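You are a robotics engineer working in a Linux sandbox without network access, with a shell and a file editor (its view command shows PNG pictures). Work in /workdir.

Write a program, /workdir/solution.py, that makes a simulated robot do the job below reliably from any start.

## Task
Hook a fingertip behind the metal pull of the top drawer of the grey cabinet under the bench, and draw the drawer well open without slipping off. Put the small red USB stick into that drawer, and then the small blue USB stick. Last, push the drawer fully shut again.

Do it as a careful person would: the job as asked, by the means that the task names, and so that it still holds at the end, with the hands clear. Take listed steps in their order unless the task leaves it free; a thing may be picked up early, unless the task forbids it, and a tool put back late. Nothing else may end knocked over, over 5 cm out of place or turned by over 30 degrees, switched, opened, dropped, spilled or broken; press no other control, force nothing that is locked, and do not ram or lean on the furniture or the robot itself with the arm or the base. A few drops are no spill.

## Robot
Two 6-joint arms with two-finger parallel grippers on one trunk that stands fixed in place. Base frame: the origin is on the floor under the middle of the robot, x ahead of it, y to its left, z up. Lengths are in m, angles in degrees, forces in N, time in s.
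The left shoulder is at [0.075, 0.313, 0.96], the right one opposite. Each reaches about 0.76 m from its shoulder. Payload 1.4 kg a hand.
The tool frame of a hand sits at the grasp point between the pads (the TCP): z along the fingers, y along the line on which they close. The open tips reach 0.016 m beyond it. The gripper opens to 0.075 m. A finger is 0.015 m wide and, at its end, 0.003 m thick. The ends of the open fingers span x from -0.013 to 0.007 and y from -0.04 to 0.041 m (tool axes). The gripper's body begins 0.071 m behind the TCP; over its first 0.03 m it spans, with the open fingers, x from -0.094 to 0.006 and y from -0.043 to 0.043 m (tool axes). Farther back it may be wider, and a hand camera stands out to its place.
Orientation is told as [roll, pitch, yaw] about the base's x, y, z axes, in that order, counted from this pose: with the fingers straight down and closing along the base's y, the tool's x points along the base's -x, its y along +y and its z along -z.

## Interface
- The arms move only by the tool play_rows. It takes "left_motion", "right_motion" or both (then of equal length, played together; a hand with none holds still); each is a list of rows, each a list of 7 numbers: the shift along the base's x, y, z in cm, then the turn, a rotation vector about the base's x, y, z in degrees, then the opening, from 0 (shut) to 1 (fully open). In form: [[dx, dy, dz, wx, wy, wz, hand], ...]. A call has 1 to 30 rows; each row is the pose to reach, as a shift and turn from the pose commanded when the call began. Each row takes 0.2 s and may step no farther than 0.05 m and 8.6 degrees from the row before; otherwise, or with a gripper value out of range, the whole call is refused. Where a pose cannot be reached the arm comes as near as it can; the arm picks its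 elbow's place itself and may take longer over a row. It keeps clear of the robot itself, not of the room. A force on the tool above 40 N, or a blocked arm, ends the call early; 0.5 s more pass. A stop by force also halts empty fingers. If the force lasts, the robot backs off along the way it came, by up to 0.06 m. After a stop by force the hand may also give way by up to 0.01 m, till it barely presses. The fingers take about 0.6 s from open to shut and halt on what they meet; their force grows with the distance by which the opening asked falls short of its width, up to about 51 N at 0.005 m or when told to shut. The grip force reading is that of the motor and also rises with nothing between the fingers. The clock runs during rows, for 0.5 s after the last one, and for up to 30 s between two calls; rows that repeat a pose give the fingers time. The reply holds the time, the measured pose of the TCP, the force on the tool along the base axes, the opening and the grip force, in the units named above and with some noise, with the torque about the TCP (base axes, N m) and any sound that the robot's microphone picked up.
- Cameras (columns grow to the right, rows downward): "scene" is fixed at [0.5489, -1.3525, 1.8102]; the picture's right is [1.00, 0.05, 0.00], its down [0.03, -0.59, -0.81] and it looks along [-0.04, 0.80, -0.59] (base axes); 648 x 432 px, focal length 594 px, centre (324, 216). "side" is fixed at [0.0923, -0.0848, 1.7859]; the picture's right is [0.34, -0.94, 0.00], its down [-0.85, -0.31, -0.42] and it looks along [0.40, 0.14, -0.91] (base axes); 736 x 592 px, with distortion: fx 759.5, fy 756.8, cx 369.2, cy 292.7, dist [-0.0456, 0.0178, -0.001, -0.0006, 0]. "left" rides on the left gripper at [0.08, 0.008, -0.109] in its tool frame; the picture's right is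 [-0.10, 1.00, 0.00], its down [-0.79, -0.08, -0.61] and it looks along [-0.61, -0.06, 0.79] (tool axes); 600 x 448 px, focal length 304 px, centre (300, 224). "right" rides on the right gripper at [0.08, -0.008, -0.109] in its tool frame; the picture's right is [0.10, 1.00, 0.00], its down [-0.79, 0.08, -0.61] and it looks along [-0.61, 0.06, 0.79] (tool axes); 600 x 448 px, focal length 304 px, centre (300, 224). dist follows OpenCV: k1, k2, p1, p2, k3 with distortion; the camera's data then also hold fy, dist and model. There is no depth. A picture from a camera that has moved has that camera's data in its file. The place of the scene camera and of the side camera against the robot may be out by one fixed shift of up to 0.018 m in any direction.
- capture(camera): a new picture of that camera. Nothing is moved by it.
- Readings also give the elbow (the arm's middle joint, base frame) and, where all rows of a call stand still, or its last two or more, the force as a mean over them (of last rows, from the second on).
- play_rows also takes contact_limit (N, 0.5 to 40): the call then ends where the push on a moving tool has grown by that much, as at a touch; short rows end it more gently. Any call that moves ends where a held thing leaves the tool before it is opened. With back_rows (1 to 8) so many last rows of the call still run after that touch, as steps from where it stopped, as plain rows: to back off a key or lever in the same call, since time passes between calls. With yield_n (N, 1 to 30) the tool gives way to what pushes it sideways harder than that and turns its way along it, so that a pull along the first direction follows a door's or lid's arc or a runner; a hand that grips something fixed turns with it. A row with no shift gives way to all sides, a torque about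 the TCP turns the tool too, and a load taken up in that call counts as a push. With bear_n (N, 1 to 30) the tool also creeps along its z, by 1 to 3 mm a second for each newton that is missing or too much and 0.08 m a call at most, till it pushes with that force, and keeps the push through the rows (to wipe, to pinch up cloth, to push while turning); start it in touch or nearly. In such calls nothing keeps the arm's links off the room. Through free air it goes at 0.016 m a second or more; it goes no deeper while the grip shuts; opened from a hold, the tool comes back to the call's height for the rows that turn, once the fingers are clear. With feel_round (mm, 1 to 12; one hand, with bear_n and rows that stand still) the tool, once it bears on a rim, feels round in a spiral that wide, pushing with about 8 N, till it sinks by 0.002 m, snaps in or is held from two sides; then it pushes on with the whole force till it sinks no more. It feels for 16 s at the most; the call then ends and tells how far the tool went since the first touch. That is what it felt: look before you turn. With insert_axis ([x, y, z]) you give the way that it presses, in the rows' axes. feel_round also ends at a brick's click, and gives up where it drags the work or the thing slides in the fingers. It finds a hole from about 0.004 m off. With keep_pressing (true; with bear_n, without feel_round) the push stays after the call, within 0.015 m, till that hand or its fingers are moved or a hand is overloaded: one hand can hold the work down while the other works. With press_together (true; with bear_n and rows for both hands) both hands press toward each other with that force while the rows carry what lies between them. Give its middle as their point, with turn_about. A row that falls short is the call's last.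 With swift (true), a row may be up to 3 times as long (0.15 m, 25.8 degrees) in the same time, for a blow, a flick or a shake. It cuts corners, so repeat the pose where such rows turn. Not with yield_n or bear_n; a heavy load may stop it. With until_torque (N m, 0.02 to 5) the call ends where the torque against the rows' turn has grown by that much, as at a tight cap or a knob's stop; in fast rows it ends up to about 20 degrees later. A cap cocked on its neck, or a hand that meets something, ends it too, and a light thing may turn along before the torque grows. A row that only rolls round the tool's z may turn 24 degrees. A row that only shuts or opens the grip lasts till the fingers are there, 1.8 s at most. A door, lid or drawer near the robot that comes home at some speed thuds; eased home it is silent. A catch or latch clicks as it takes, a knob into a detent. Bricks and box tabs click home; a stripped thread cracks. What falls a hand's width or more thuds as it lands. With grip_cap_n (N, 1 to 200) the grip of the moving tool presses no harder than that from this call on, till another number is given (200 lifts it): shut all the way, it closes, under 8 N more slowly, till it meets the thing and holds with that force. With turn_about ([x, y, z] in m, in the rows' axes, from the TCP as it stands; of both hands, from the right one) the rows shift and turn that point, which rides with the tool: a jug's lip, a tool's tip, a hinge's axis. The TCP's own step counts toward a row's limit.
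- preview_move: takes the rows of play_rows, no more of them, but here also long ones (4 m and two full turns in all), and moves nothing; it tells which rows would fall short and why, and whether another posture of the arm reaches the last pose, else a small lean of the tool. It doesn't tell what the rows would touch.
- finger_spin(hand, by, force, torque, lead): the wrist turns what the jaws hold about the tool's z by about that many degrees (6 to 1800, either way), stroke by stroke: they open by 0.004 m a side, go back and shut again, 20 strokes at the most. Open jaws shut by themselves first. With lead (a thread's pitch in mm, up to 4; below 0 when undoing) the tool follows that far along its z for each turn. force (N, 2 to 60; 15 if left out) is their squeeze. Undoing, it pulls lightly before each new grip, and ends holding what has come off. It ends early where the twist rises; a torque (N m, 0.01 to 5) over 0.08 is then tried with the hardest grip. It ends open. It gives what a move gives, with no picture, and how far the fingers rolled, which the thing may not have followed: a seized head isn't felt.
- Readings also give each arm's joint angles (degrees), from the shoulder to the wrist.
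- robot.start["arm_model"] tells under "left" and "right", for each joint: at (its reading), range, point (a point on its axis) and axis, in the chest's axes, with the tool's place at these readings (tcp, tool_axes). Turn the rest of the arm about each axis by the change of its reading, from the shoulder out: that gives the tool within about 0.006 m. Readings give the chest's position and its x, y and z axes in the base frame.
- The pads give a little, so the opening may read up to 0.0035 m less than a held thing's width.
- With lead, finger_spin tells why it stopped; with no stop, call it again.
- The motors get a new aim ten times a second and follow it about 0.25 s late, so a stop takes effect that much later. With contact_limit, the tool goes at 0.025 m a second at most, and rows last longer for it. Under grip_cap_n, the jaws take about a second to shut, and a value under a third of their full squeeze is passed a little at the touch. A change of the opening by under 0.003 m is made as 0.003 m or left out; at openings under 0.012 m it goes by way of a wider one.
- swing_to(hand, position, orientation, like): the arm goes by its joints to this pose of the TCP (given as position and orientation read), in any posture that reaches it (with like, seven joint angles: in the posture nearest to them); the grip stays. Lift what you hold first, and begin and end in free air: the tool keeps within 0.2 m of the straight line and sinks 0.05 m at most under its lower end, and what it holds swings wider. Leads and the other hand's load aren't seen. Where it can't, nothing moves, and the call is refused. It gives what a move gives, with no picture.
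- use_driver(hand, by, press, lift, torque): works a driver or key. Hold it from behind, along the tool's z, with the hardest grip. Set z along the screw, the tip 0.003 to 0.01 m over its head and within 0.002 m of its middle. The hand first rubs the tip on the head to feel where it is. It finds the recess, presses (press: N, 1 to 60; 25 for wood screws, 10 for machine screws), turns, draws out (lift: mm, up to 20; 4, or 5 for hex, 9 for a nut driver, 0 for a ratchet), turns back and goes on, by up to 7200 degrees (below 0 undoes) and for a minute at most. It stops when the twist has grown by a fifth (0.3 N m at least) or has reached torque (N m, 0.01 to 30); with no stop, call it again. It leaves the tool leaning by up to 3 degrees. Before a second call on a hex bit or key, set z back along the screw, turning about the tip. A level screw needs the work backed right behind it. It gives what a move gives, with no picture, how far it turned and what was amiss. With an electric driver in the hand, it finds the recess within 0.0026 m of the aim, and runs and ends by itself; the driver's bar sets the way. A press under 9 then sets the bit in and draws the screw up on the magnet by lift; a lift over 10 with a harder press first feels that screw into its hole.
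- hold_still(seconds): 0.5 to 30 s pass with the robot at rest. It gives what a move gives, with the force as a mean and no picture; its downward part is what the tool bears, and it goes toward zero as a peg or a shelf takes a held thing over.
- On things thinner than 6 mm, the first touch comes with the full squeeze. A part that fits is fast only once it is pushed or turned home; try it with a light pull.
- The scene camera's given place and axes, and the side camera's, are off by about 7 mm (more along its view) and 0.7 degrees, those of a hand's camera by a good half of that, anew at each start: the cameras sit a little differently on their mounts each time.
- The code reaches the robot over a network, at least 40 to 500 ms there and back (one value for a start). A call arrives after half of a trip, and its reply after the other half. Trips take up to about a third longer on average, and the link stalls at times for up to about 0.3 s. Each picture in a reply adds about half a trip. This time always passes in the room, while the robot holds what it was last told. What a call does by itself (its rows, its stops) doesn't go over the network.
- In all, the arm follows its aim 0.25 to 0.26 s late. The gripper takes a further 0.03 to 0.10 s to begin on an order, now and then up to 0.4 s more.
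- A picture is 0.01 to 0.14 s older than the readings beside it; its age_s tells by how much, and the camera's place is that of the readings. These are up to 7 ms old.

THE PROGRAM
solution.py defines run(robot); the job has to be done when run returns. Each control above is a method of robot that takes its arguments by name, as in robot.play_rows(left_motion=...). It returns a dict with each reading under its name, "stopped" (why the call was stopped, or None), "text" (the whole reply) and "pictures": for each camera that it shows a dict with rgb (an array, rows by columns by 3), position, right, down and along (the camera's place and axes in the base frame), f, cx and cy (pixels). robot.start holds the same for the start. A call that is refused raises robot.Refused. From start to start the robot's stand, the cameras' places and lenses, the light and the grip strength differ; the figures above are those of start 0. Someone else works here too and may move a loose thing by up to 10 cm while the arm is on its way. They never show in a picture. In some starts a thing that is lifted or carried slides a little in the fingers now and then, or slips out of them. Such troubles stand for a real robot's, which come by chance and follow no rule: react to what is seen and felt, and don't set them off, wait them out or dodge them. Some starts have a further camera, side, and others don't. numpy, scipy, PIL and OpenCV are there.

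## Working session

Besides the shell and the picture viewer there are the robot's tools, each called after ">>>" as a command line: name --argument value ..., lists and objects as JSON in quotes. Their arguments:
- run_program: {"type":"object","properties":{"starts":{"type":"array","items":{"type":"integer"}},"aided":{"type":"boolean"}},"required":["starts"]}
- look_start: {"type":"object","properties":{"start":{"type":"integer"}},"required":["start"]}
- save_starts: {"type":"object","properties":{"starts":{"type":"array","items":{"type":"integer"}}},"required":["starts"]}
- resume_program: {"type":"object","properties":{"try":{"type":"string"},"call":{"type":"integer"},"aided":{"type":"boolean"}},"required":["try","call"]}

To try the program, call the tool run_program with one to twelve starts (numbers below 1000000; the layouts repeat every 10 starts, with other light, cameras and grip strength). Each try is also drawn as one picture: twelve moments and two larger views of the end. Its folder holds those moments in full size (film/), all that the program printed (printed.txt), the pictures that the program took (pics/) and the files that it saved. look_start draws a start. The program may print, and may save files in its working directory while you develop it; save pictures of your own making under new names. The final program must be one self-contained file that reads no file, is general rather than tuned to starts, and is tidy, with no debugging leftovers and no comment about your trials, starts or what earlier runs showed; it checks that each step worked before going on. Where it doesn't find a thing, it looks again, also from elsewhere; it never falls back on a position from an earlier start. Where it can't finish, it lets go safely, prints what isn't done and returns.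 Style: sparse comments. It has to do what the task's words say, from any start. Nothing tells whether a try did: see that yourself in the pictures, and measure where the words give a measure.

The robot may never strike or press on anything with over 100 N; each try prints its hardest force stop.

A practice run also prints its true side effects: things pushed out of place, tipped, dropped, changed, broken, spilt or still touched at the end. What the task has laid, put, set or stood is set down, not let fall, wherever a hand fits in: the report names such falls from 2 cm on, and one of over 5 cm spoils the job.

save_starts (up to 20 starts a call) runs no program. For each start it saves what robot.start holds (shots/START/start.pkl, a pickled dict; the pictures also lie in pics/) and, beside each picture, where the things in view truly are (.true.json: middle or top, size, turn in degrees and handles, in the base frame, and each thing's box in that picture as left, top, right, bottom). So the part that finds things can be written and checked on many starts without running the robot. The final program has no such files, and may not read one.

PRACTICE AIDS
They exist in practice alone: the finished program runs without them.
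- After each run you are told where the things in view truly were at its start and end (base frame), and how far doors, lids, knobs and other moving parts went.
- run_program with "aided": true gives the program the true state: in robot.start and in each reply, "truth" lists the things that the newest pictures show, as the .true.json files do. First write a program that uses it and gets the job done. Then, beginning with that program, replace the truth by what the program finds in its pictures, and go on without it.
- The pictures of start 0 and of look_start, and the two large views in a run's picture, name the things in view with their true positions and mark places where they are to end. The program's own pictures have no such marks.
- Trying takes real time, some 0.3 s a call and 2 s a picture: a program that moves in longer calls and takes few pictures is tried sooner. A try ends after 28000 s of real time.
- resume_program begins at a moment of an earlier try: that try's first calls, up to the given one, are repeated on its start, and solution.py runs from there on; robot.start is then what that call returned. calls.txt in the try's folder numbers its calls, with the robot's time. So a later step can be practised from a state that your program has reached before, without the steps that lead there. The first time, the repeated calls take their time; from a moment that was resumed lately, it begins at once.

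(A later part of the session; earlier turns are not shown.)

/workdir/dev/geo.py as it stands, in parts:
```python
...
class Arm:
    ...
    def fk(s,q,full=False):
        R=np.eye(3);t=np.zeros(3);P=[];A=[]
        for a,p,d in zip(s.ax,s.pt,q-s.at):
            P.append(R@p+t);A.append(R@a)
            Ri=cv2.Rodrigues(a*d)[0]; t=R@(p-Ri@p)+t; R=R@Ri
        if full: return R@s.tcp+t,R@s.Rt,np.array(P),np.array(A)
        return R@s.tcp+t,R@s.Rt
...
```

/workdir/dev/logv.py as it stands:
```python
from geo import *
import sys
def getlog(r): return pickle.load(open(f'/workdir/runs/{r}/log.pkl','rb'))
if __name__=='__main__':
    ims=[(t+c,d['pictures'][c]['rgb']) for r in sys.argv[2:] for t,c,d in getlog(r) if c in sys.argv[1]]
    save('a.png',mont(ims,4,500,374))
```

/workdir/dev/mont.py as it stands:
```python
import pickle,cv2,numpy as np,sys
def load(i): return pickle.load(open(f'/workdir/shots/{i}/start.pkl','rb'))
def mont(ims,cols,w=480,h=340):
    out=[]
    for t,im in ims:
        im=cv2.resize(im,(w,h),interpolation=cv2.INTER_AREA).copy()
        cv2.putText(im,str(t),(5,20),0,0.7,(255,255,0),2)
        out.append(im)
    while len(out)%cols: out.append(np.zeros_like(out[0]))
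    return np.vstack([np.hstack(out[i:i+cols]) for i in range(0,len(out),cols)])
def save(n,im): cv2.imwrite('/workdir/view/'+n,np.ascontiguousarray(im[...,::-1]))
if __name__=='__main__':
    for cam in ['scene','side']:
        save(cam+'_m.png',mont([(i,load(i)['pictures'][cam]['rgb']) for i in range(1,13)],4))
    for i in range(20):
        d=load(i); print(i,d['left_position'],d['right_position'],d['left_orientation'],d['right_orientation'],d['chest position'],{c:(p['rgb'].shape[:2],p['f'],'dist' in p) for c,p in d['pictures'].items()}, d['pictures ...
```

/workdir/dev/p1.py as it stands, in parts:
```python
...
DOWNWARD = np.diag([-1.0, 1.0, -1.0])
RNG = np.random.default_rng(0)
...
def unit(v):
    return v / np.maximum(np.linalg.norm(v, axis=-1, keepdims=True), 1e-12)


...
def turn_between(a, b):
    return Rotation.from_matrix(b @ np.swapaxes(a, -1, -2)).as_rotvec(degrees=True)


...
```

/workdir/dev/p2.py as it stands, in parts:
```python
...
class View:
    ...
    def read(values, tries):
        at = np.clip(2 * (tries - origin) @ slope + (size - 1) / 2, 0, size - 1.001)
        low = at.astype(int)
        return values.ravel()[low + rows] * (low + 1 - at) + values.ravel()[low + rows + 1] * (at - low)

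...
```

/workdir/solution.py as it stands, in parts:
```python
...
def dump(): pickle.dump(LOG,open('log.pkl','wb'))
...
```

View /workdir/start0/pics/000_scene.png

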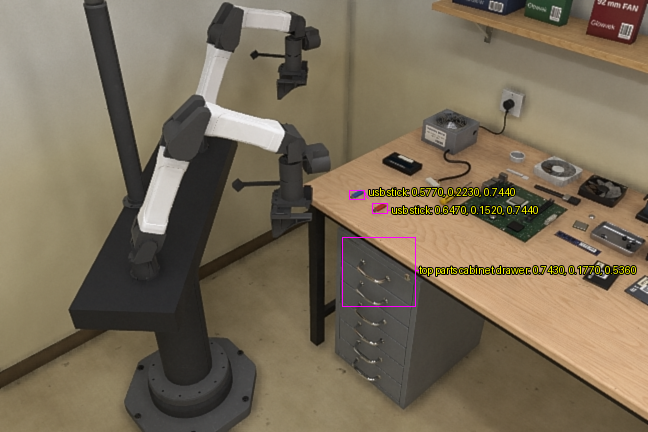

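View /workdir/start0/pics/000_side.png

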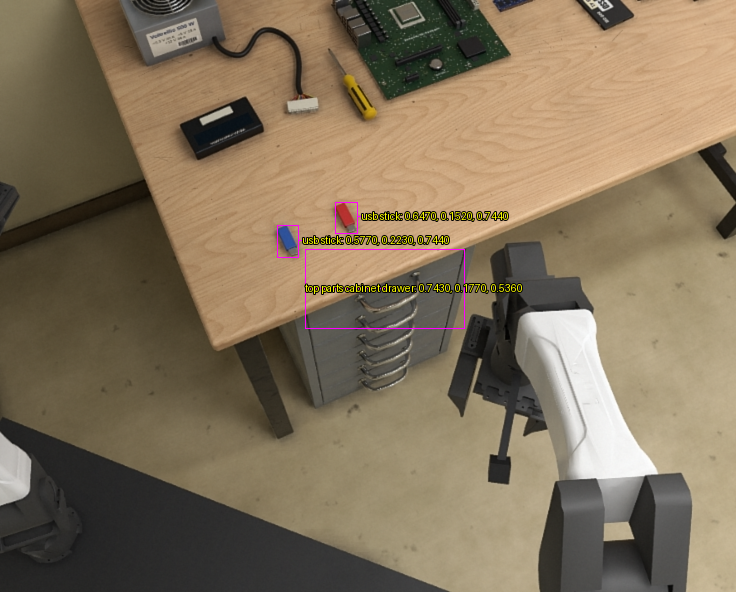

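```bash
cd /workdir/dev && python -c "
from geo import *
d=load(0)
for k,v in d.items():
    if k=='pictures':
        for c,p in v.items(): print(c,{a:b for a,b in p.items() if a!='rgb'})
    else: print(k,v)
print(open('/workdir/shots/0/pics/000_scene.true.json').read().replace('\n','').replace(' ','')[:3000])
save('a.png',mont([(f'{i}{c}',load(i)['pictures'][c]['rgb']) for i in (0,1,2) for c in ('scene','side','left','right')],4,500,374))
"; python -c "
from logv import *
ims=[(t+c,d['pictures'][c]['rgb']) for r in ['003_start0','003_start7'] for t,c,d in getlog(r)[-7:] if c!='side' or t.startswith('0_0.25')]
save('b.png',mont(ims,4,500,374))"; ls /workdir/runs/003_start0
```

```text
stopped None
text time: 0.0
left_position: [0.3072, 0.5471, 0.9567]
left_orientation: [0.9, 0.0, 0.1]
left_wrist_force: [-0.4, 0.1, -0.6]
left_moment: [0.02, -0.01, 0.05]
left_finger_gap: 0.075
left_finger_force: 0.1
left_joint angles: [-40.0, 24.0, 0.0, 80.8, 74.7, 90.7, -39.9]
left_elbow: [0.1569, 0.382, 1.2009]
right_position: [0.3636, -0.1515, 0.9061]
right_orientation: [0.4, -0.1, 0.2]
right_wrist_force: [0.1, -0.2, 1.3]
right_moment: [0.01, -0.03, 0.01]
right_finger_gap: 0.075
right_finger_force: 0.1
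right_joint angles: [23.0, 24.8, 0.0, 91.2, 63.8, 89.7, 22.8]
right_elbow: [0.1802, -0.2489, 1.2001]
chest position: [0.0001, 0.0001, 0.96]
chest axes: [[1.0, 0.0, 0.0], [0.0, 1.0, 0.0], [0.0, 0.0, 1.0]]
time 0.0
left_position [0.3072, 0.5471, 0.9567]
left_orientation [0.9, 0.0, 0.1]
left_wrist_force [-0.4, 0.1, -0.6]
left_moment [0.02, -0.01, 0.05]
left_finger_gap 0.075
left_finger_force 0.1
left_joint angles [-40.0, 24.0, 0.0, 80.8, 74.7, 90.7, -39.9]
left_elbow [0.1569, 0.382, 1.2009]
right_position [0.3636, -0.1515, 0.9061]
right_orientation [0.4, -0.1, 0.2]
right_wrist_force [0.1, -0.2, 1.3]
right_moment [0.01, -0.03, 0.01]
right_finger_gap 0.075
right_finger_force 0.1
right_joint angles [23.0, 24.8, 0.0, 91.2, 63.8, 89.7, 22.8]
right_elbow [0.1802, -0.2489, 1.2001]
chest position [0.0001, 0.0001, 0.96]
chest axes [[1.0, 0.0, 0.0], [0.0, 1.0, 0.0], [0.0, 0.0, 1.0]]
scene {'position': array([ 0.5489, -1.3525,  1.8102]), 'right': array([0.9989, 0.0477, 0.    ]), 'down': array([ 0.0283, -0.5924, -0.8052]), 'along': array([-0.0384,  0.8042, -0.5931]), 'f': 593.5, 'cx': 324.0, 'cy': 216.0, 'age_s': 0.113}
right {'position': array([ 0.2825, -0.1602,  1.0151]), 'right': array([-0.1021,  0.9947,  0.0081]), 'down': array([0.7854, 0.0756, 0.6143]), 'along': array([ 0.6104,  0.0691, -0.789 ]), 'f': 303.6, 'cx': 300.0, 'cy': 224.0, 'age_s': 0.047}
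left {'position': array([0.2274, 0.5529, 1.0663]), 'right': array([0.0944, 0.9954, 0.0167]), 'down': array([ 0.7869, -0.0848,  0.6113]), 'along': array([ 0.6098, -0.0446, -0.7913]), 'f': 303.6, 'cx': 300.0, 'cy': 224.0, 'age_s': 0.039}
side {'position': array([ 0.0923, -0.0848,  1.7859]), 'right': array([ 0.3426, -0.9395,  0.    ]), 'down': array([-0.852 , -0.3107, -0.4215]), 'along': array([ 0.3959,  0.1444, -0.9068]), 'f': 759.5, 'cx': 369.2, 'cy': 292.7, 'fy': 756.8, 'dist': array([-0.0456,  0.0178, -0.001 , -0.0006,  0.    ]), 'model': 'radial', 'age_s': 0.061}
arm_model {'left': {'at': [-40.02, 23.98, 0.0, 80.77, 74.68, 90.68, -39.89], 'range': [[-148.0, 173.0], [-88.0, 118.0], [0.0, 0.0], [2.0, 175.0], [-88.0, 88.0], [2.0, 178.0], [-118.0, 118.0]], 'point': [[0.06, 0.3, -0.0409], [0.0753, 0.3128, 0.0], [0.0753, 0.3128, 0.0], [0.1575, 0.3818, 0.2412], [0.3506, 0.544, 0.2369], [0.3814, 0.5699, 0.1632], [0.3512, 0.5451, 0.1276]], 'axis': [[0.0, 0.0, -1.0], [-0.6431, 0.7658, 0.0], [0.0, 0.0, 0.0], [-0.6431, 0.7658, 0.0], [-0.6431, 0.7658, 0.0], [0.7657, 0.6431, 0.0099], [0.0, -0.0154, 0.9999]], 'slides': [False, False, False, False, False, False, False], 'tcp': [0.3072, 0.547, -0.0034], 'tool_axes': [[-1.0, -0.0024, -0.0001], [-0.0024, 0.9999, 0.0154], [0.0, 0.0154, -0.9999]]}, 'right': {'at': [23.02, 24.75, 0.0, 91.2, 63.8, 89.66, 22.79], 'range': [[-148.0, 173.0], [-88.0, 118.0], [0.0, 0.0], [2.0, 175.0], [-88.0, 88.0], [2.0, 178.0], [-118.0, 118.0]], 'point': [[0.06, -0.3, -0.0409], [0.0784, -0.2922, 0.0], [0.0784, -0.2922, 0.0], [0.1801, -0.2489, 0.2397], [0.407, -0.1525, 0.1865], [0.4437, -0.137, 0.1126], [0.4074, -0.1521, 0.0772]], 'axis': [[0.0, 0.0, 1.0], [-0.3911, 0.9204, 0.0], [0.0, 0.0, 0.0], [-0.3911, 0.9204, 0.0], [-0.3911, 0.9204, 0.0], [-0.9203, -0.3911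, -0.0042], [0.0016, 0.007, -1.0]], 'slides': [False, False, False, False, False, False, False], 'tcp': [0.3636, -0.1514, -0.0539], 'tool_axes': [[-1.0, -0.004, -0.0016], [-0.0041, 1.0, 0.007], [0.0016, 0.007, -1.0]]}}
{"time_s":0.0,"things":[{"name":"toppartscabinetdrawer","centre":[0.743,0.177,0.536],"handles":[[0.615,0.049,0.552]],"moves":"slides","axis":[-0.71,-0.71,0.0],"now":0.0,"shut_open":[0.0,0.375],"box":[342,237,415,306]},{"name":"usbstick","centre":[0.647,0.152,0.744],"size":[0.018,0.009,0.053],"yaw":-45.0,"tilt":90,"foot_top_z":[0.74,0.749],"box":[372,203,387,213]},{"name":"usbstick","centre":[0.577,0.223,0.744],"size":[0.018,0.009,0.053],"yaw":-45.0,"tilt":90,"foot_top_z":[0.74,0.749],"box":[349,190,364,199]}]}
calls.txt
film
film.png
log.pkl
pics
printed.txt
solution.py
```

View /workdir/view/a.png

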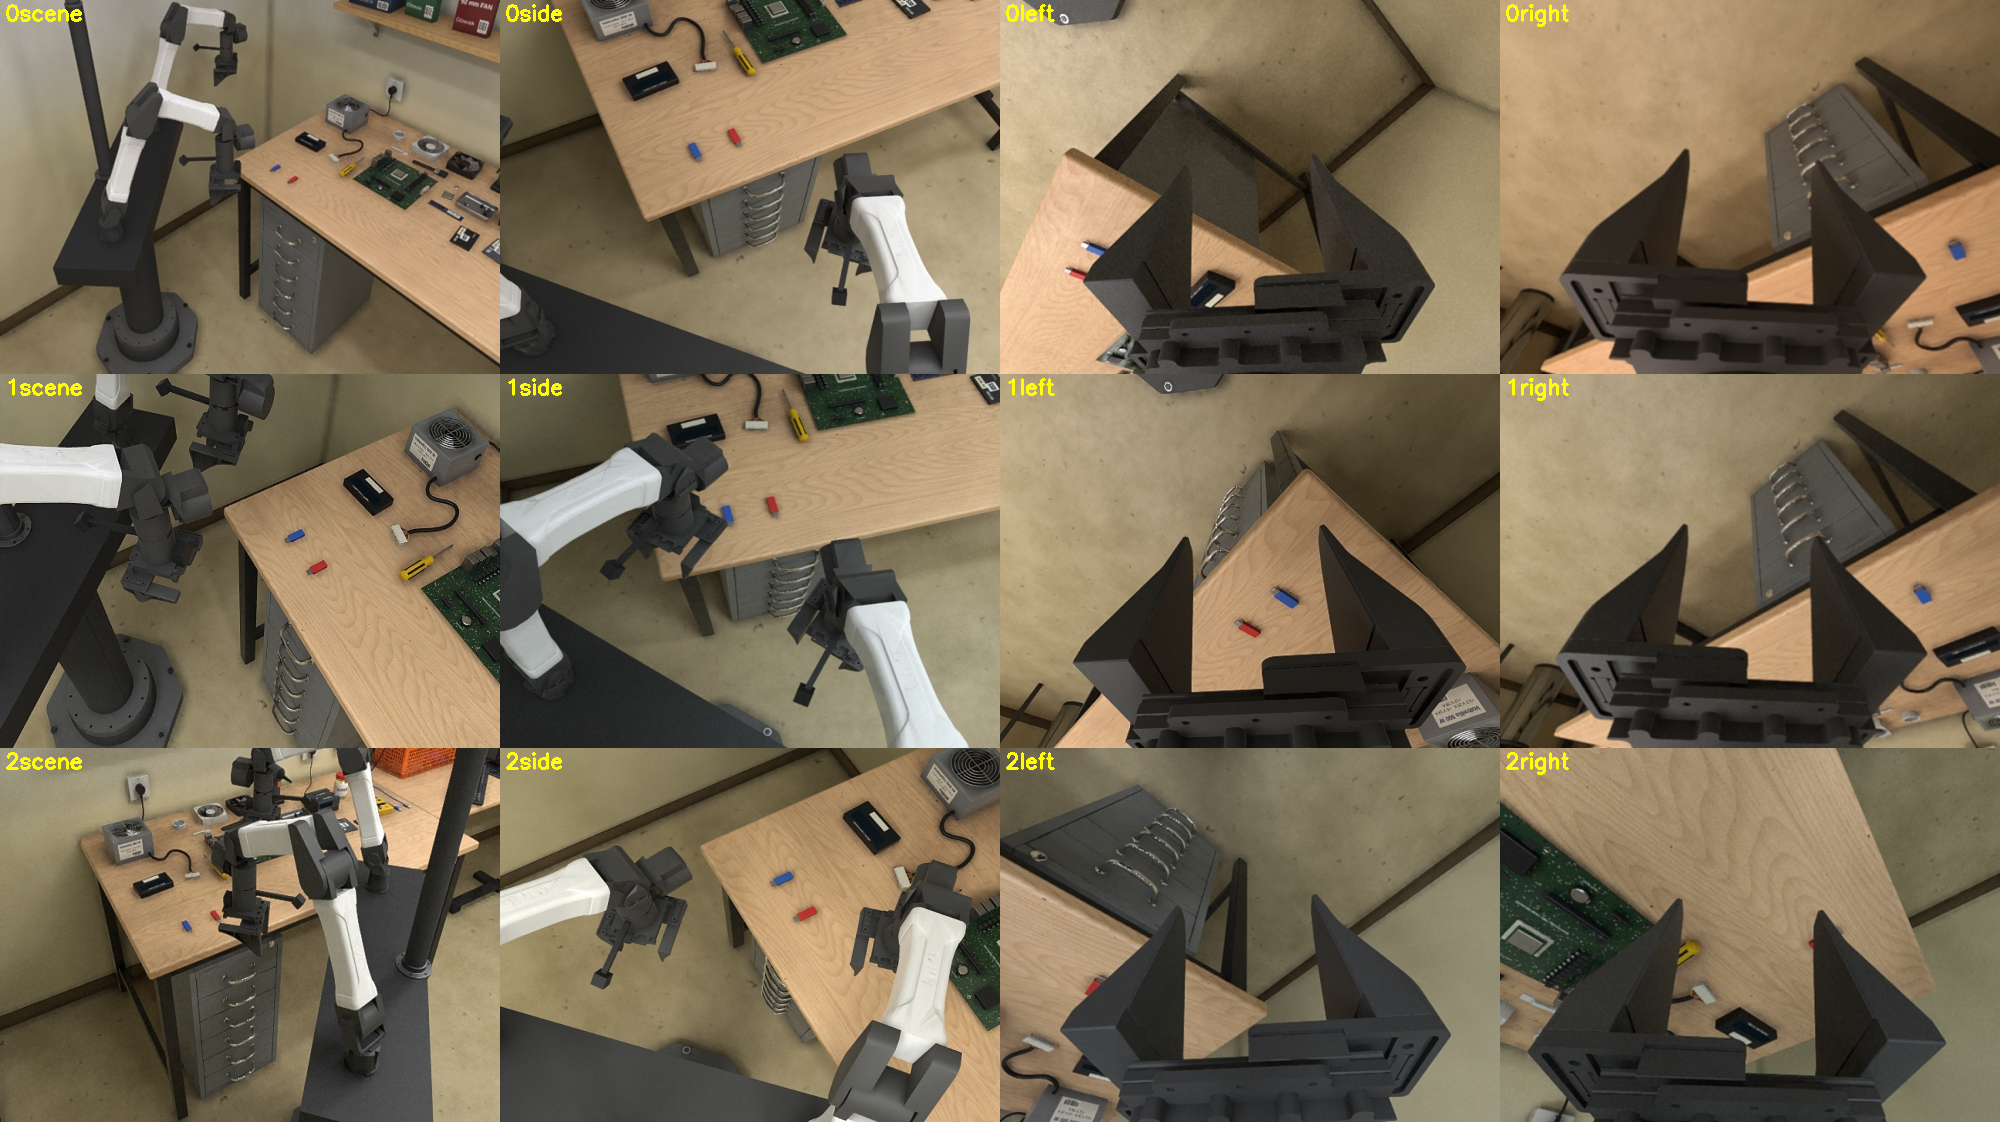

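View /workdir/view/b.png

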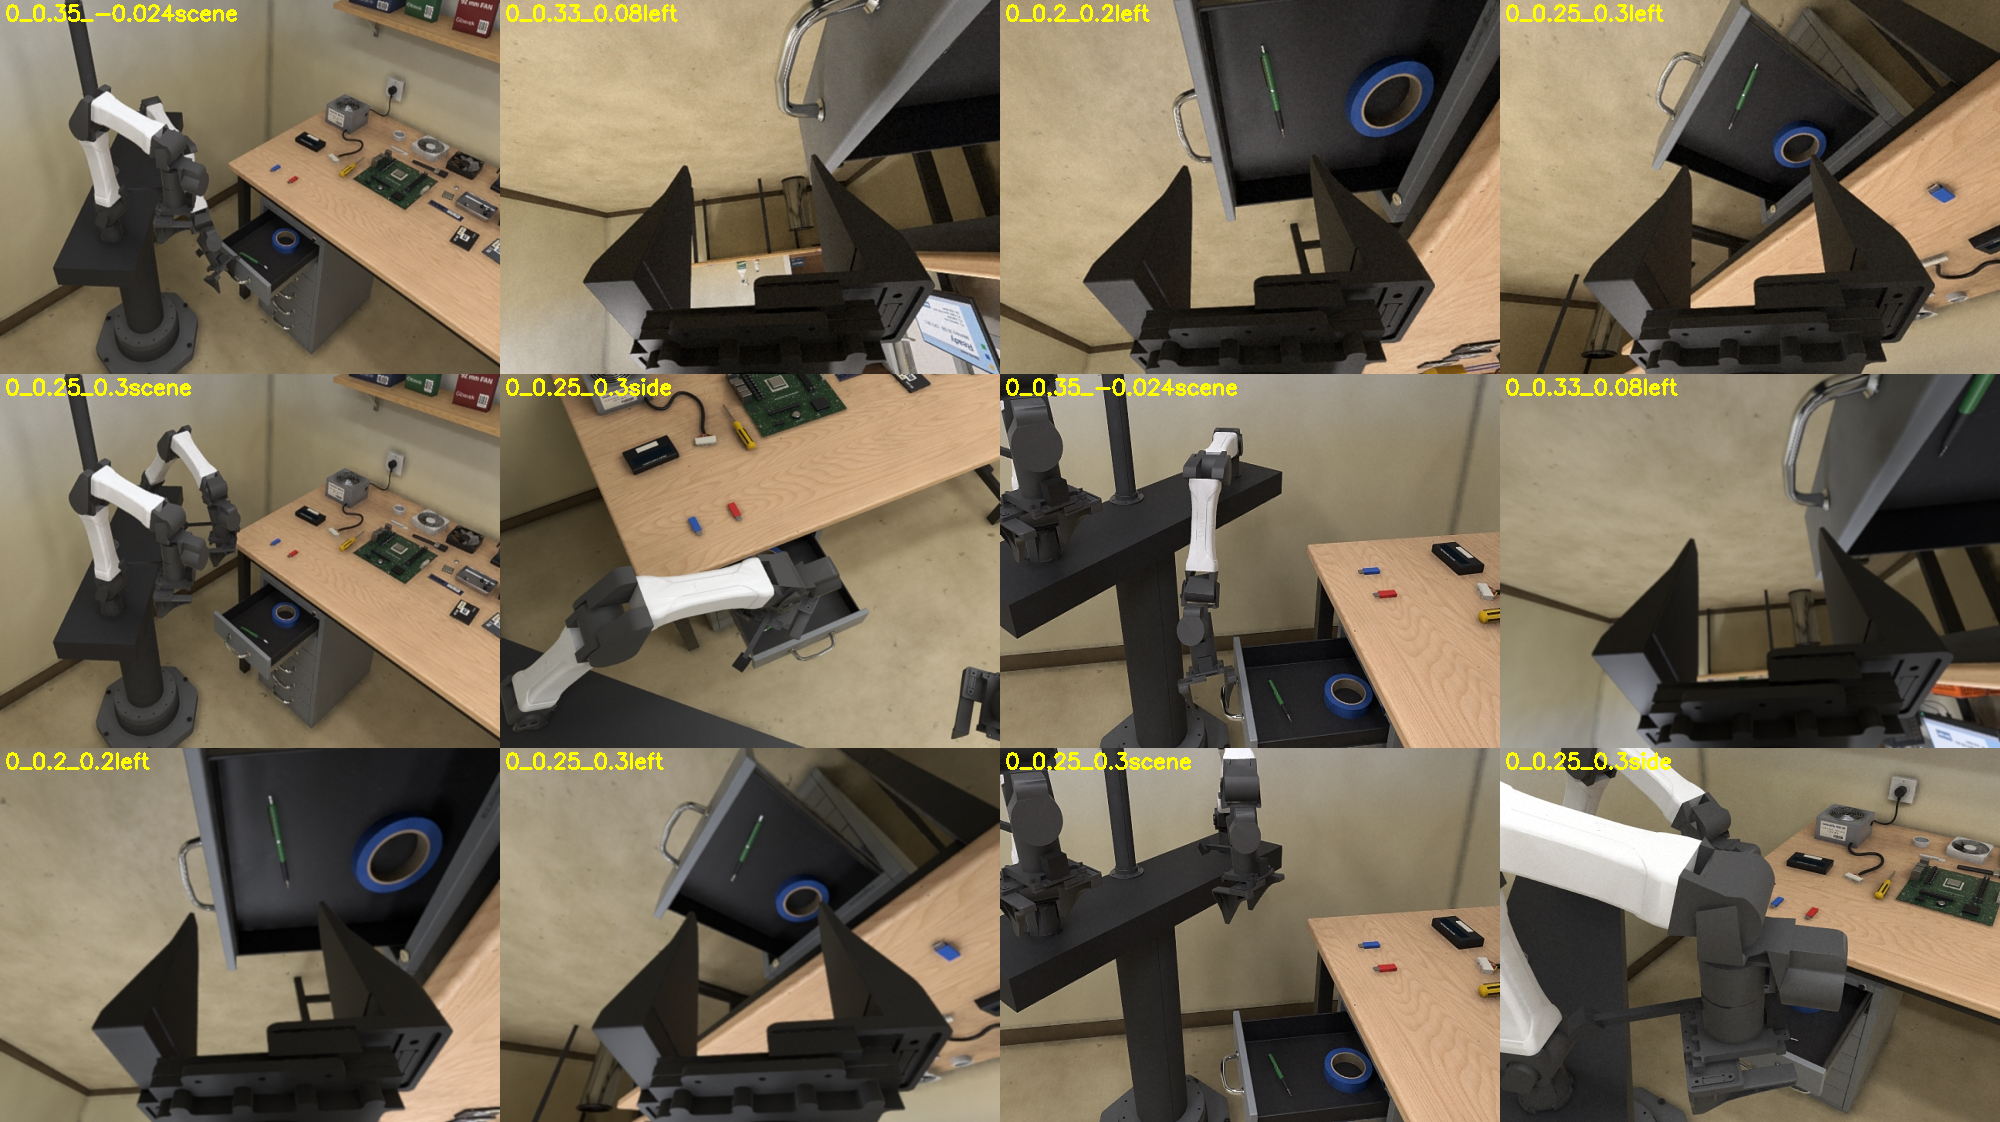

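```bash
cd /workdir && cat runs/003_start0/printed.txt | cut -c1-220; cat runs/003_start5/printed.txt | cut -c1-220 | head -40
```

```text
 right t 3.1 p [ 0.2505 -0.4015  0.977 ] lag [ 0.5 -1.5 -3. ] [-0.2  0.9 -0.2] F [ 0.  -0.5 -2.6] M [-0.08, -0.03, 0.0] gap 0.075 0.0 None
0 0.17 0.3 left t 8.0 p [0.4113 0.0262 0.8713] lag [0.5 1.7 3.5] [-0.7 -0.2 -0.1] F [-3.9  3.7 -1.1] M [-0.02, 0.01, -0.1] gap 0.075 0.0 None
15 0.15 0.12 left t 10.9 p [ 0.4631 -0.0096  0.6823] lag [-1.5  1.3  5.9] [-0.7  0.   0.3] F [-4.   4.7  1.7] M [-0.03, 0.08, 0.05] gap 0.075 0.0 None
28 0.09 0.07 left t 14.0 p [ 0.5481 -0.0108  0.6222] lag [ 4.1 -3.3  7.7] [-0.5 -0.7  0.4] F [ 0.6 -0.9  1.1] M [0.0, 0.03, 0.04] gap 0.075 0.0 None
28 0.038 0.025 left t 16.9 p [0.5832 0.0271 0.5763] lag [ 2.5 -2.2  6.8] [-0.5 -0.8  0.5] F [-5.1  3.1  4.2] M [-0.05, -0.04, 0.07] gap 0.075 0.2 None
28 0.014 -0.022 left t 21.2 p [0.5998 0.0424 0.5285] lag [ 2.1 -3.8  6. ] [-0.5 -0.8  0.5] F [-6.2  2.9  4.7] M [-0.01, -0.07, 0.09] gap 0.075 0.1 None
28 0.025 -0.024 left t 24.0 p [0.5948 0.0374 0.5251] lag [ 4.9 -1.1  4.6] [-0.3 -0.5 -0.1] F [-5.   4.1  5.2] M [0.0, -0.06, -0.06] gap 0.075 0.0 None
27 0.035 -0.024 left t 26.1 p [0.5926 0.0341 0.5262] lag [9.8 2.8 5. ] [-0.4 -1.9  0.3] F [ 4.9 -0.6 -3. ] M [-0.07, -0.01, -0.11] gap 0.075 0.1 None
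25 0.045 -0.024 left t 28.2 p [0.5906 0.0324 0.5282] lag [15.1  8.3  5.6] [ 0.2 -2.7  0.8] F [ 7.5 -2.  -5.9] M [-0.05, 0.05, -0.19] gap 0.075 0.0 None
22 0.055 -0.024 left t 30.3 p [0.5862 0.0301 0.5326] lag [17.9 13.3  7.8] [ 0.4 -3.3  1.6] F [ 8.   0.3 -4.6] M [-0.05, -0.03, -0.14] gap 0.075 0.0 None
17 0.07 -0.024 left t 32.6 p [0.5822 0.026  0.5377] lag [24.6 19.8  9.4] [ 1.7 -4.7  3.1] F [ 5.3  2.8 -3.1] M [0.0, -0.03, -0.1] gap 0.075 0.0 None
10 0.09 -0.024 left t 35.1 p [0.5724 0.0159 0.5421] lag [28.7 23.6  8.8] [ 2.1 -4.8  3.9] F [ 7.   0.7 -3.7] M [0.0, -0.04, -0.08] gap 0.075 0.2 None
0 0.12 -0.024 left t 37.7 p [ 0.5499 -0.0088  0.547 ] lag [26.3 19.1  6.7] [ 2.2 -4.2  3.3] F [ 5.8  1.4 -1.6] M [0.11, -0.13, 0.01] gap 0.075 0.5 None
0 0.2 -0.024 left t 40.8 p [ 0.4897 -0.0708  0.5462] lag [22.7 13.6  5.9] [ 1.4 -3.2  2.5] F [ 6.2 -0.9 -1.6] M [0.08, -0.01, -0.06] gap 0.075 0.0 None
0 0.35 -0.024 left t 44.9 p [ 0.3811 -0.1789  0.5466] lag [20.2 11.6  6.3] [ 2.1 -2.5  2.4] F [-1.2  8.1  5.9] M [0.02, -0.03, -0.04] gap 0.075 0.5 None
0 0.33 -0.024 left t 47.9 p [ 0.3823 -0.1777  0.543 ] lag [ 7.2 -1.3  2.7] [ 0.2 -1.6  0.9] F [ 3.5 -4.8 -3.3] M [0.14, -0.04, 0.0] gap 0.075 0.1 None
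0 0.33 0.08 left t 51.2 p [ 0.3773 -0.174   0.6385] lag [ 2.2  2.4 -5.8] [ 0.4 -0.1  0.3] F [ 2.7 -4.6 -4. ] M [-0.02, -0.03, -0.01] gap 0.075 0.0 None
0 0.2 0.2 left t 54.1 p [ 0.4128 -0.0299  0.7622] lag [-3.   3.3 -5.6] [0.7 0.3 0.4] F [-0.7 -1.2 -1.5] M [0.01, -0.01, 0.04] gap 0.075 0.1 None
0 0.25 0.3 left t 57.0 p [ 0.3551 -0.0328  0.8635] lag [ 0.8 -0.8 -4.3] [-0.1  0.4 -0.1] F [ 4.2 -3.8 -0.5] M [-0.03, 0.05, -0.03] gap 0.075 0.1 None
 left t 3.5 p [0.2482 0.4007 0.9801] lag [-1.8  0.7  0.1] [0.7 0.1 0.1] F [-1.6 -1.9 -1.4] M [0.06, 0.03, 0.06] gap 0.0749 0.0 None
0 0.17 0.3 right t 6.2 p [ 0.233  -0.1311  0.8678] lag [-0.8  0.4  0. ] [0.  0.7 0.4] F [ 1.9  2.4 -0.4] M [0.03, 0.06, 0.03] gap 0.0749 0.0 None
15 0.15 0.12 right t 8.2 p [ 0.2592 -0.1142  0.7832] lag [-28.4 -18.1 106.8] [ 7.7  6.7 -6.7] F [ 1.1 -0.2  0.9] M [-0.01, 0.08, -0.06] gap 0.0749 0.0 None
28 0.09 0.07 right t 9.5 p [ 0.2591 -0.1142  0.7831] lag [-110.   -18.6  166.3] [ 16.7  16.3 -37.4] F [ 0.7 -0.1  0.8] M [-0.01, 0.07, -0.02] gap 0.0749 0.1 None
28 0.038 0.025 right t 10.8 p [ 0.2591 -0.1142  0.7831] lag [-146.8   18.2  211.3] [ 16.7  16.3 -37.4] F [0.7 0.5 1.7] M [-0.02, 0.03, -0.04] gap 0.0749 0.0 None
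28 0.014 -0.022 right t 12.9 p [ 0.259  -0.1143  0.783 ] lag [-163.9   35.   258.2] [ 16.6  16.4 -37.3] F [0.1 0.6 1.3] M [-0.01, -0.01, -0.06] gap 0.0749 0.1 None
28 0.025 -0.024 right t 15.1 p [ 0.2567 -0.112   0.783 ] lag [-158.4   29.6  260.2] [ 16.6  16.3 -36.8] F [-0.3 -0.7  1.2] M [0.02, 0.03, 0.03] gap 0.0749 0.0 None
27 0.035 -0.024 right t 17.3 p [ 0.2504 -0.1069  0.7826] lag [-157.6   27.5  259.1] [ 15.8  16.3 -36.5] F [ 0.3 -1.4  0.7] M [0.01, -0.04, 0.0] gap 0.0749 0.0 None
25 0.045 -0.024 right t 19.4 p [ 0.2419 -0.1013  0.7825] lag [-158.9   26.   257.5] [ 14.6  17.5 -36.7] F [-0.1 -1.3  1. ] M [0.0, 0.0, 0.01] gap 0.0749 0.2 None
22 0.055 -0.024 right t 21.5 p [ 0.234  -0.0957  0.7824] lag [-159.7   24.4  255.3] [ 12.6  18.8 -36.5] F [-1.  -0.9 -1.6] M [0.0, -0.02, 0.03] gap 0.0749 0.1 None
17 0.07 -0.024 right t 23.8 p [ 0.223  -0.0854  0.7855] lag [-160.1   24.2  254.7] [ 10.3  21.  -36.4] F [-0.3 -1.  -2.2] M [0.01, -0.06, 0.08] gap 0.0749 0.0 None
10 0.09 -0.024 right t 26.2 p [ 0.2097 -0.0702  0.7921] lag [-159.7   25.7  256.3] [  7.6  24.1 -35. ] F [ 0.8  0.9 -1.4] M [-0.04, -0.04, 0.02] gap 0.0749 0.1 None
0 0.12 -0.024 right t 29.1 p [ 0.1901 -0.0504  0.8013] lag [-159.5   25.7  258.5] [  3.3  28.3 -32.5] F [-0.7  0.4  0.3] M [-0.07, 0.0, 0.03] gap 0.0749 0.1 None
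0 0.2 -0.024 right t 30.8 p [ 0.178  -0.0381  0.802 ] lag [-115.   -18.6  259.2] [  3.7  28.8 -32.5] F [-0.1 -0.5  0.8] M [-0.02, 0.04, 0.01] gap 0.0749 0.1 None
0 0.35 -0.024 right t 31.8 p [ 0.178  -0.0381  0.802 ] lag [  -9.  -124.6  259.2] [  3.7  28.8 -32.5] F [-0.3 -0.3  0.3] M [-0.02, 0.03, 0.02] gap 0.0749 0.0 None
0 0.33 -0.024 right t 34.8 p [ 0.1941 -0.0488  0.8011] lag [  -7.  -121.2  258.3] [  4.2  28.  -32.7] F [0.1 0.9 0.6] M [-0.05, -0.02, -0.02] gap 0.0749 0.1 None
0 0.33 0.08 right t 38.3 p [ 0.1914 -0.0527  0.8998] lag [  -9.7 -125.1  253. ] [  3.1  28.6 -32.7] F [-0.8 -0.9 -1.3] M [0.02, -0.04, 0.06] gap 0.0749 0.0 None
0 0.2 0.2 right t 40.8 p [ 0.2251 -0.184   1.0135] lag [ -13.7 -110.2  245.7] [ -0.   23.  -36.5] F [-4.2 -0.6 -3.6] M [0.04, -0.05, -0.04] gap 0.0749 0.1 None
0 0.25 0.3 right t 42.2 p [ 0.225  -0.184   1.0137] lag [  47.7 -109.   145.9] [ 7.7 21.3  2.2] F [ 0.4  0.4 -1.1] M [0.0, -0.03, 0.0] gap 0.0749 0.1 None
```

```bash
cd /workdir/dev && cat > k3.py <<'EOF'
# ---------------------------------------------------------------- arm geometry

# Joints: yaw, shoulder lift, elbow bend, wrist pitch, wrist sway, roll; all but yaw count from the stretched arm.
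UPPER_ARM, FOREARM, WRIST_LINK, SHOULDER_OUT = 0.264, 0.2522, 0.07, 0.02
WRIST_CENTRE = np.array([-0.044, 0.0, -0.166])
JOINT_LOW = np.array([-140, -60, 20, -70, -78, -113])
JOINT_HIGH = np.array([140, 113, 155, 97, 78, 113])


def dot(a, b):
    return (a * b).sum(axis=-1)


def joints_for(base, position, axes):
    centre = position + axes @ WRIST_CENTRE
    radial = unit((centre - base) * [1, 1, 0])
    normal = np.cross(Z, radial)
    sway = dot(axes[..., 2], normal)
    link = unit(axes[..., 2] - sway[..., None] * normal)
    span = centre - WRIST_LINK * link - base - SHOULDER_OUT * radial
    bend = np.arccos(np.clip((dot(span, span) - UPPER_ARM ** 2 - FOREARM ** 2) / (2 * UPPER_ARM * FOREARM), -1, 1))
    lift = np.arctan2(dot(span, radial), span[..., 2]) - np.arctan2(FOREARM * np.sin(bend), UPPER_ARM + FOREARM * np.cos(bend))
    pitch = (np.arctan2(dot(link, radial), link[..., 2]) - lift - bend + np.pi) % (2 * np.pi) - np.pi
    back = np.cross(normal, link)
    roll = np.arctan2(-dot(back, axes[..., 1]), dot(back, axes[..., 0]))
    yaw = np.arctan2(radial[..., 1], radial[..., 0])
    return np.degrees(np.stack([yaw, lift, bend, pitch, np.arcsin(np.clip(sway, -1, 1)), roll], axis=-1))


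def skeleton(base, joints):
    """Shoulder, elbow, wrist, wrist motor, TCP and tool axes."""
    yaw, lift, bend, pitch, sway, roll = np.moveaxis(np.radians(joints), -1, 0)[..., None]
    radial = np.cos(yaw) * X + np.sin(yaw) * Y
    normal = np.cross(Z, radial)
    upper, fore, link = (np.sin(a) * radial + np.cos(a) * Z for a in (lift, lift + bend, lift + bend + pitch))
    shoulder = base + SHOULDER_OUT * radial
    elbow = shoulder + UPPER_ARM * upper
    wrist = elbow + FOREARM * fore
    centre = wrist + WRIST_LINK * link
    back = np.cross(normal, link)
    z = np.cos(sway) * link + np.sin(sway) * normal
    x = np.cos(roll) * back + np.sin(roll) * np.cross(z, back)
    axes = np.stack([x, np.cross(z, x), z], axis=-1)
    return shoulder, elbow, wrist, centre - 0.05 * back, centre - axes @ WRIST_CENTRE, axes


EOF
cat > t3.py <<'EOF'
from geo import load,Arm,ori2R
exec(open('p1.py').read()+open('k3.py').read())
np.set_printoptions(precision=4,suppress=True,linewidth=200)
for i in range(3):
  d=load(i)
  for side in('left','right'):
    A=Arm(d['arm_model'][side]);base=np.array(d['arm_model'][side]['point'][0])*[1,1,0]+[0,0,.96]
    for k in range(3):
        q=A.at+RNG.normal(size=6)*.4*(k>0);p,R=A.fk(q);j=joints_for(base,p,R);s=skeleton(base,j)
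        print(side,np.degrees(q).round(1),j.round(1),abs(s[4]-p).max().round(5),abs(s[5]-R).max().round(5))
EOF
python t3.py
cat > x3.py <<'EOF'
import pickle
np.set_printoptions(precision=3,suppress=True,linewidth=200)
def run(robot):
    side='left' if robot.start['truth'][0]['axis'][1]>0 else 'right'
    s=1 if side=='left' else -1
    base=np.array([.06,.3*s,.96])
    def rd(d): return np.array(d[side+'_position']),Rotation.from_euler('xyz',d[side+'_orientation'],degrees=True).as_matrix()@DOWNWARD
    cp,cR=rd(robot.start);cq=joints_for(base,cp,cR);L=[]
    def go(q,hold=0):
        nonlocal cp,cR,cq
        n=int(abs(q-cq).max()/3)+1
        P,R=skeleton(base,np.linspace(cq,q,n+1)[1:])[4:]
        rows=np.c_[(P-cp)*100,turn_between(cR,R),np.ones(n)].tolist();rows+=rows[-1:]*hold
        d=robot.play_rows(**{side+'_motion':rows});m=joints_for(base,*rd(d))
        print(d['time'],'dq',(q-cq).round(1),'lag',(m-q).round(2),((rd(d)[0]-P[-1])*1000).round(1),d[side+'_wrist_force'],d['stopped'])
        L.append((q,m,d));cp,cR,cq=P[-1],R[-1],q.copy()
    q0=np.array([s*15,35,70,60,0,0.])
    go(q0);go(q0)
    for k in range(6):
        go(q0+RNG.choice([-1,1],6)*RNG.uniform(3,10,6));go(cq,2)
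    q0=np.array([s*15,70,35,40,0,0.])
    go(q0+5);go(q0)
    for k in range(10):go(cq+.4)
    for k in range(10):go(cq-.4)
    for k in range(4):
        go(q0+RNG.choice([-1,1],6)*RNG.uniform(3,10,6));go(cq,2)
    for tgt in([.2,.1*s,.6],[.22,-.05*s,.53],[.9,0,.8],[.4,.2*s,.8]):
        rows=[[*((np.array(tgt)-cp)*100*k/20),0,0,0,1] for k in range(1,21)]
        d=robot.preview_move(**{side+'_motion':rows});print(d)
    pickle.dump(L,open('log.pkl','wb'))
EOF
python - <<'EOF'
from logv import *
d=getlog('003_start0')[0][2];print(type(d['truth']),d['truth'])
EOF
cat p1.py k3.py x3.py > ../solution.py
```

```text
left [-40.   24.   80.8  74.7  90.7 -39.9] [40.  24.  67.9 87.5  0.7 39.9] 1e-05 6e-05
left [-10.1  45.7  64.6  45.7  76.4 -38.9] [ 10.1  46.3  50.7  59.  -13.6  38.9] 1e-05 6e-05
left [-93.3  19.   52.2  57.9  78.2 -47.1] [ 93.3  19.5  38.5  71.2 -11.8  47.1] 0.0 4e-05
right [23.  24.8 91.2 63.8 89.7 22.8] [23.  25.  78.1 76.7  0.3 22.8] 0.0 7e-05
right [43.7 26.9 74.2 42.7 79.2 27.8] [43.7 27.5 60.3 55.9 10.8 27.8] 0.0 4e-05
right [-0.1 20.  87.6 76.2 94.6 30.9] [-0.1 20.  74.8 89.  -4.6 30.9] 0.0 5e-05
left [ 12.9   8.9 101.8  68.4  90.3  12.9] [-12.9   9.1  88.8  81.2   0.3 -12.9] 0.0 8e-05
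left [ 43.7  26.8 107.8  61.2 123.7  57.9] [-43.7  27.1  94.8  74.   33.7 -57.8] 1e-05 7e-05
left [ 54.2  39.1 110.   40.7  90.2  28. ] [-54.2  39.6  96.5  53.6   0.2 -28. ] 0.0 8e-05
right [37.  26.5 83.3 71.1 89.6 36.7] [37.  26.6 70.4 83.9  0.4 36.7] 0.0 9e-05
right [ 27.   -0.3 123.2  59.7  97.2  30.8] [ 27.   -0.  110.1  72.4  -7.2  30.8] 0.0 9e-05
right [73.3 56.7 97.8 20.6 90.8 52.4] [73.3 57.5 83.7 33.9 -0.8 52.4] 0.0 8e-05
left [37.  27.1 87.6 64.9 89.5 36.7] [-37.   27.3  74.5  77.7  -0.5 -36.7] 0.0 3e-05
left [38.1 73.  91.9 50.3 80.8 11.7] [-38.1  73.4  78.4  63.3  -9.2 -11.7] 0.0 3e-05
left [  7.7  41.5 100.9  94.5  72.2  75.4] [ -7.7  41.2  88.3 107.3 -17.8 -75.4] 0.0 3e-05
right [-5.6 23.3 86.2 70.5 89.6 -6.1] [-5.6 23.4 73.2 83.4  0.4 -6.1] 1e-05 4e-05
right [ -1.9   9.9  55.4  38.4 101.1  16.6] [ -1.9  10.8  40.8  52.1 -11.1  16.6] 1e-05 4e-05
right [ -9.4  -1.3 106.2  41.2  73.3   8.1] [-9.3 -0.8 92.7 54.1 16.7  8.1] 1e-05 5e-05
<class 'list'> [{'name': 'top parts cabinet drawer', 'centre': [0.743, 0.177, 0.536], 'handles': [[0.615, 0.049, 0.552]], 'moves': 'slides', 'axis': [-0.71, -0.71, 0.0], 'now': 0.0, 'shut_open': [0.0, 0.375]}, {'name': 'usb stick', 'centre': [0.647, 0.152, 0.744], 'size': [0.018, 0.009, 0.053], 'yaw': -45.0, 'tilt': 90, 'foot_top_z': [0.74, 0.749]}, {'name': 'usb stick', 'centre': [0.577, 0.223, 0.744], 'size': [0.018, 0.009, 0.053], 'yaw': -45.0, 'tilt': 90, 'foot_top_z': [0.74, 0.749]}]
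```

```bash
cd /workdir/dev && sed -i 's/0.264, 0.2522, 0.07, 0.02/0.264, 0.2522, 0.074, 0.02/' k3.py && python t3.py | head -8 && cat p1.py k3.py x3.py > ../solution.py
```

```text
left [-40.   24.   80.8  74.7  90.7 -39.9] [40.  24.  67.  88.4  0.7 39.9] 1e-05 6e-05
left [-10.1  45.7  64.6  45.7  76.4 -38.9] [ 10.1  45.7  50.8  59.4 -13.6  38.9] 1e-05 6e-05
left [-93.3  19.   52.2  57.9  78.2 -47.1] [ 93.3  19.   38.4  71.7 -11.8  47.1] 0.0 4e-05
right [23.  24.8 91.2 63.8 89.7 22.8] [23.  24.8 77.5 77.5  0.3 22.8] 0.0 7e-05
right [43.7 26.9 74.2 42.7 79.2 27.8] [43.7 27.  60.4 56.4 10.8 27.8] 0.0 4e-05
right [-0.1 20.  87.6 76.2 94.6 30.9] [-0.1 20.  73.9 89.9 -4.6 30.9] 0.0 5e-05
left [ 12.9   8.9 101.8  68.4  90.3  12.9] [-12.9   9.   88.1  82.1   0.3 -12.9] 0.0 8e-05
left [ 43.7  26.8 107.8  61.2 123.7  57.9] [-43.7  26.9  94.1  74.9  33.7 -57.8] 1e-05 7e-05
```

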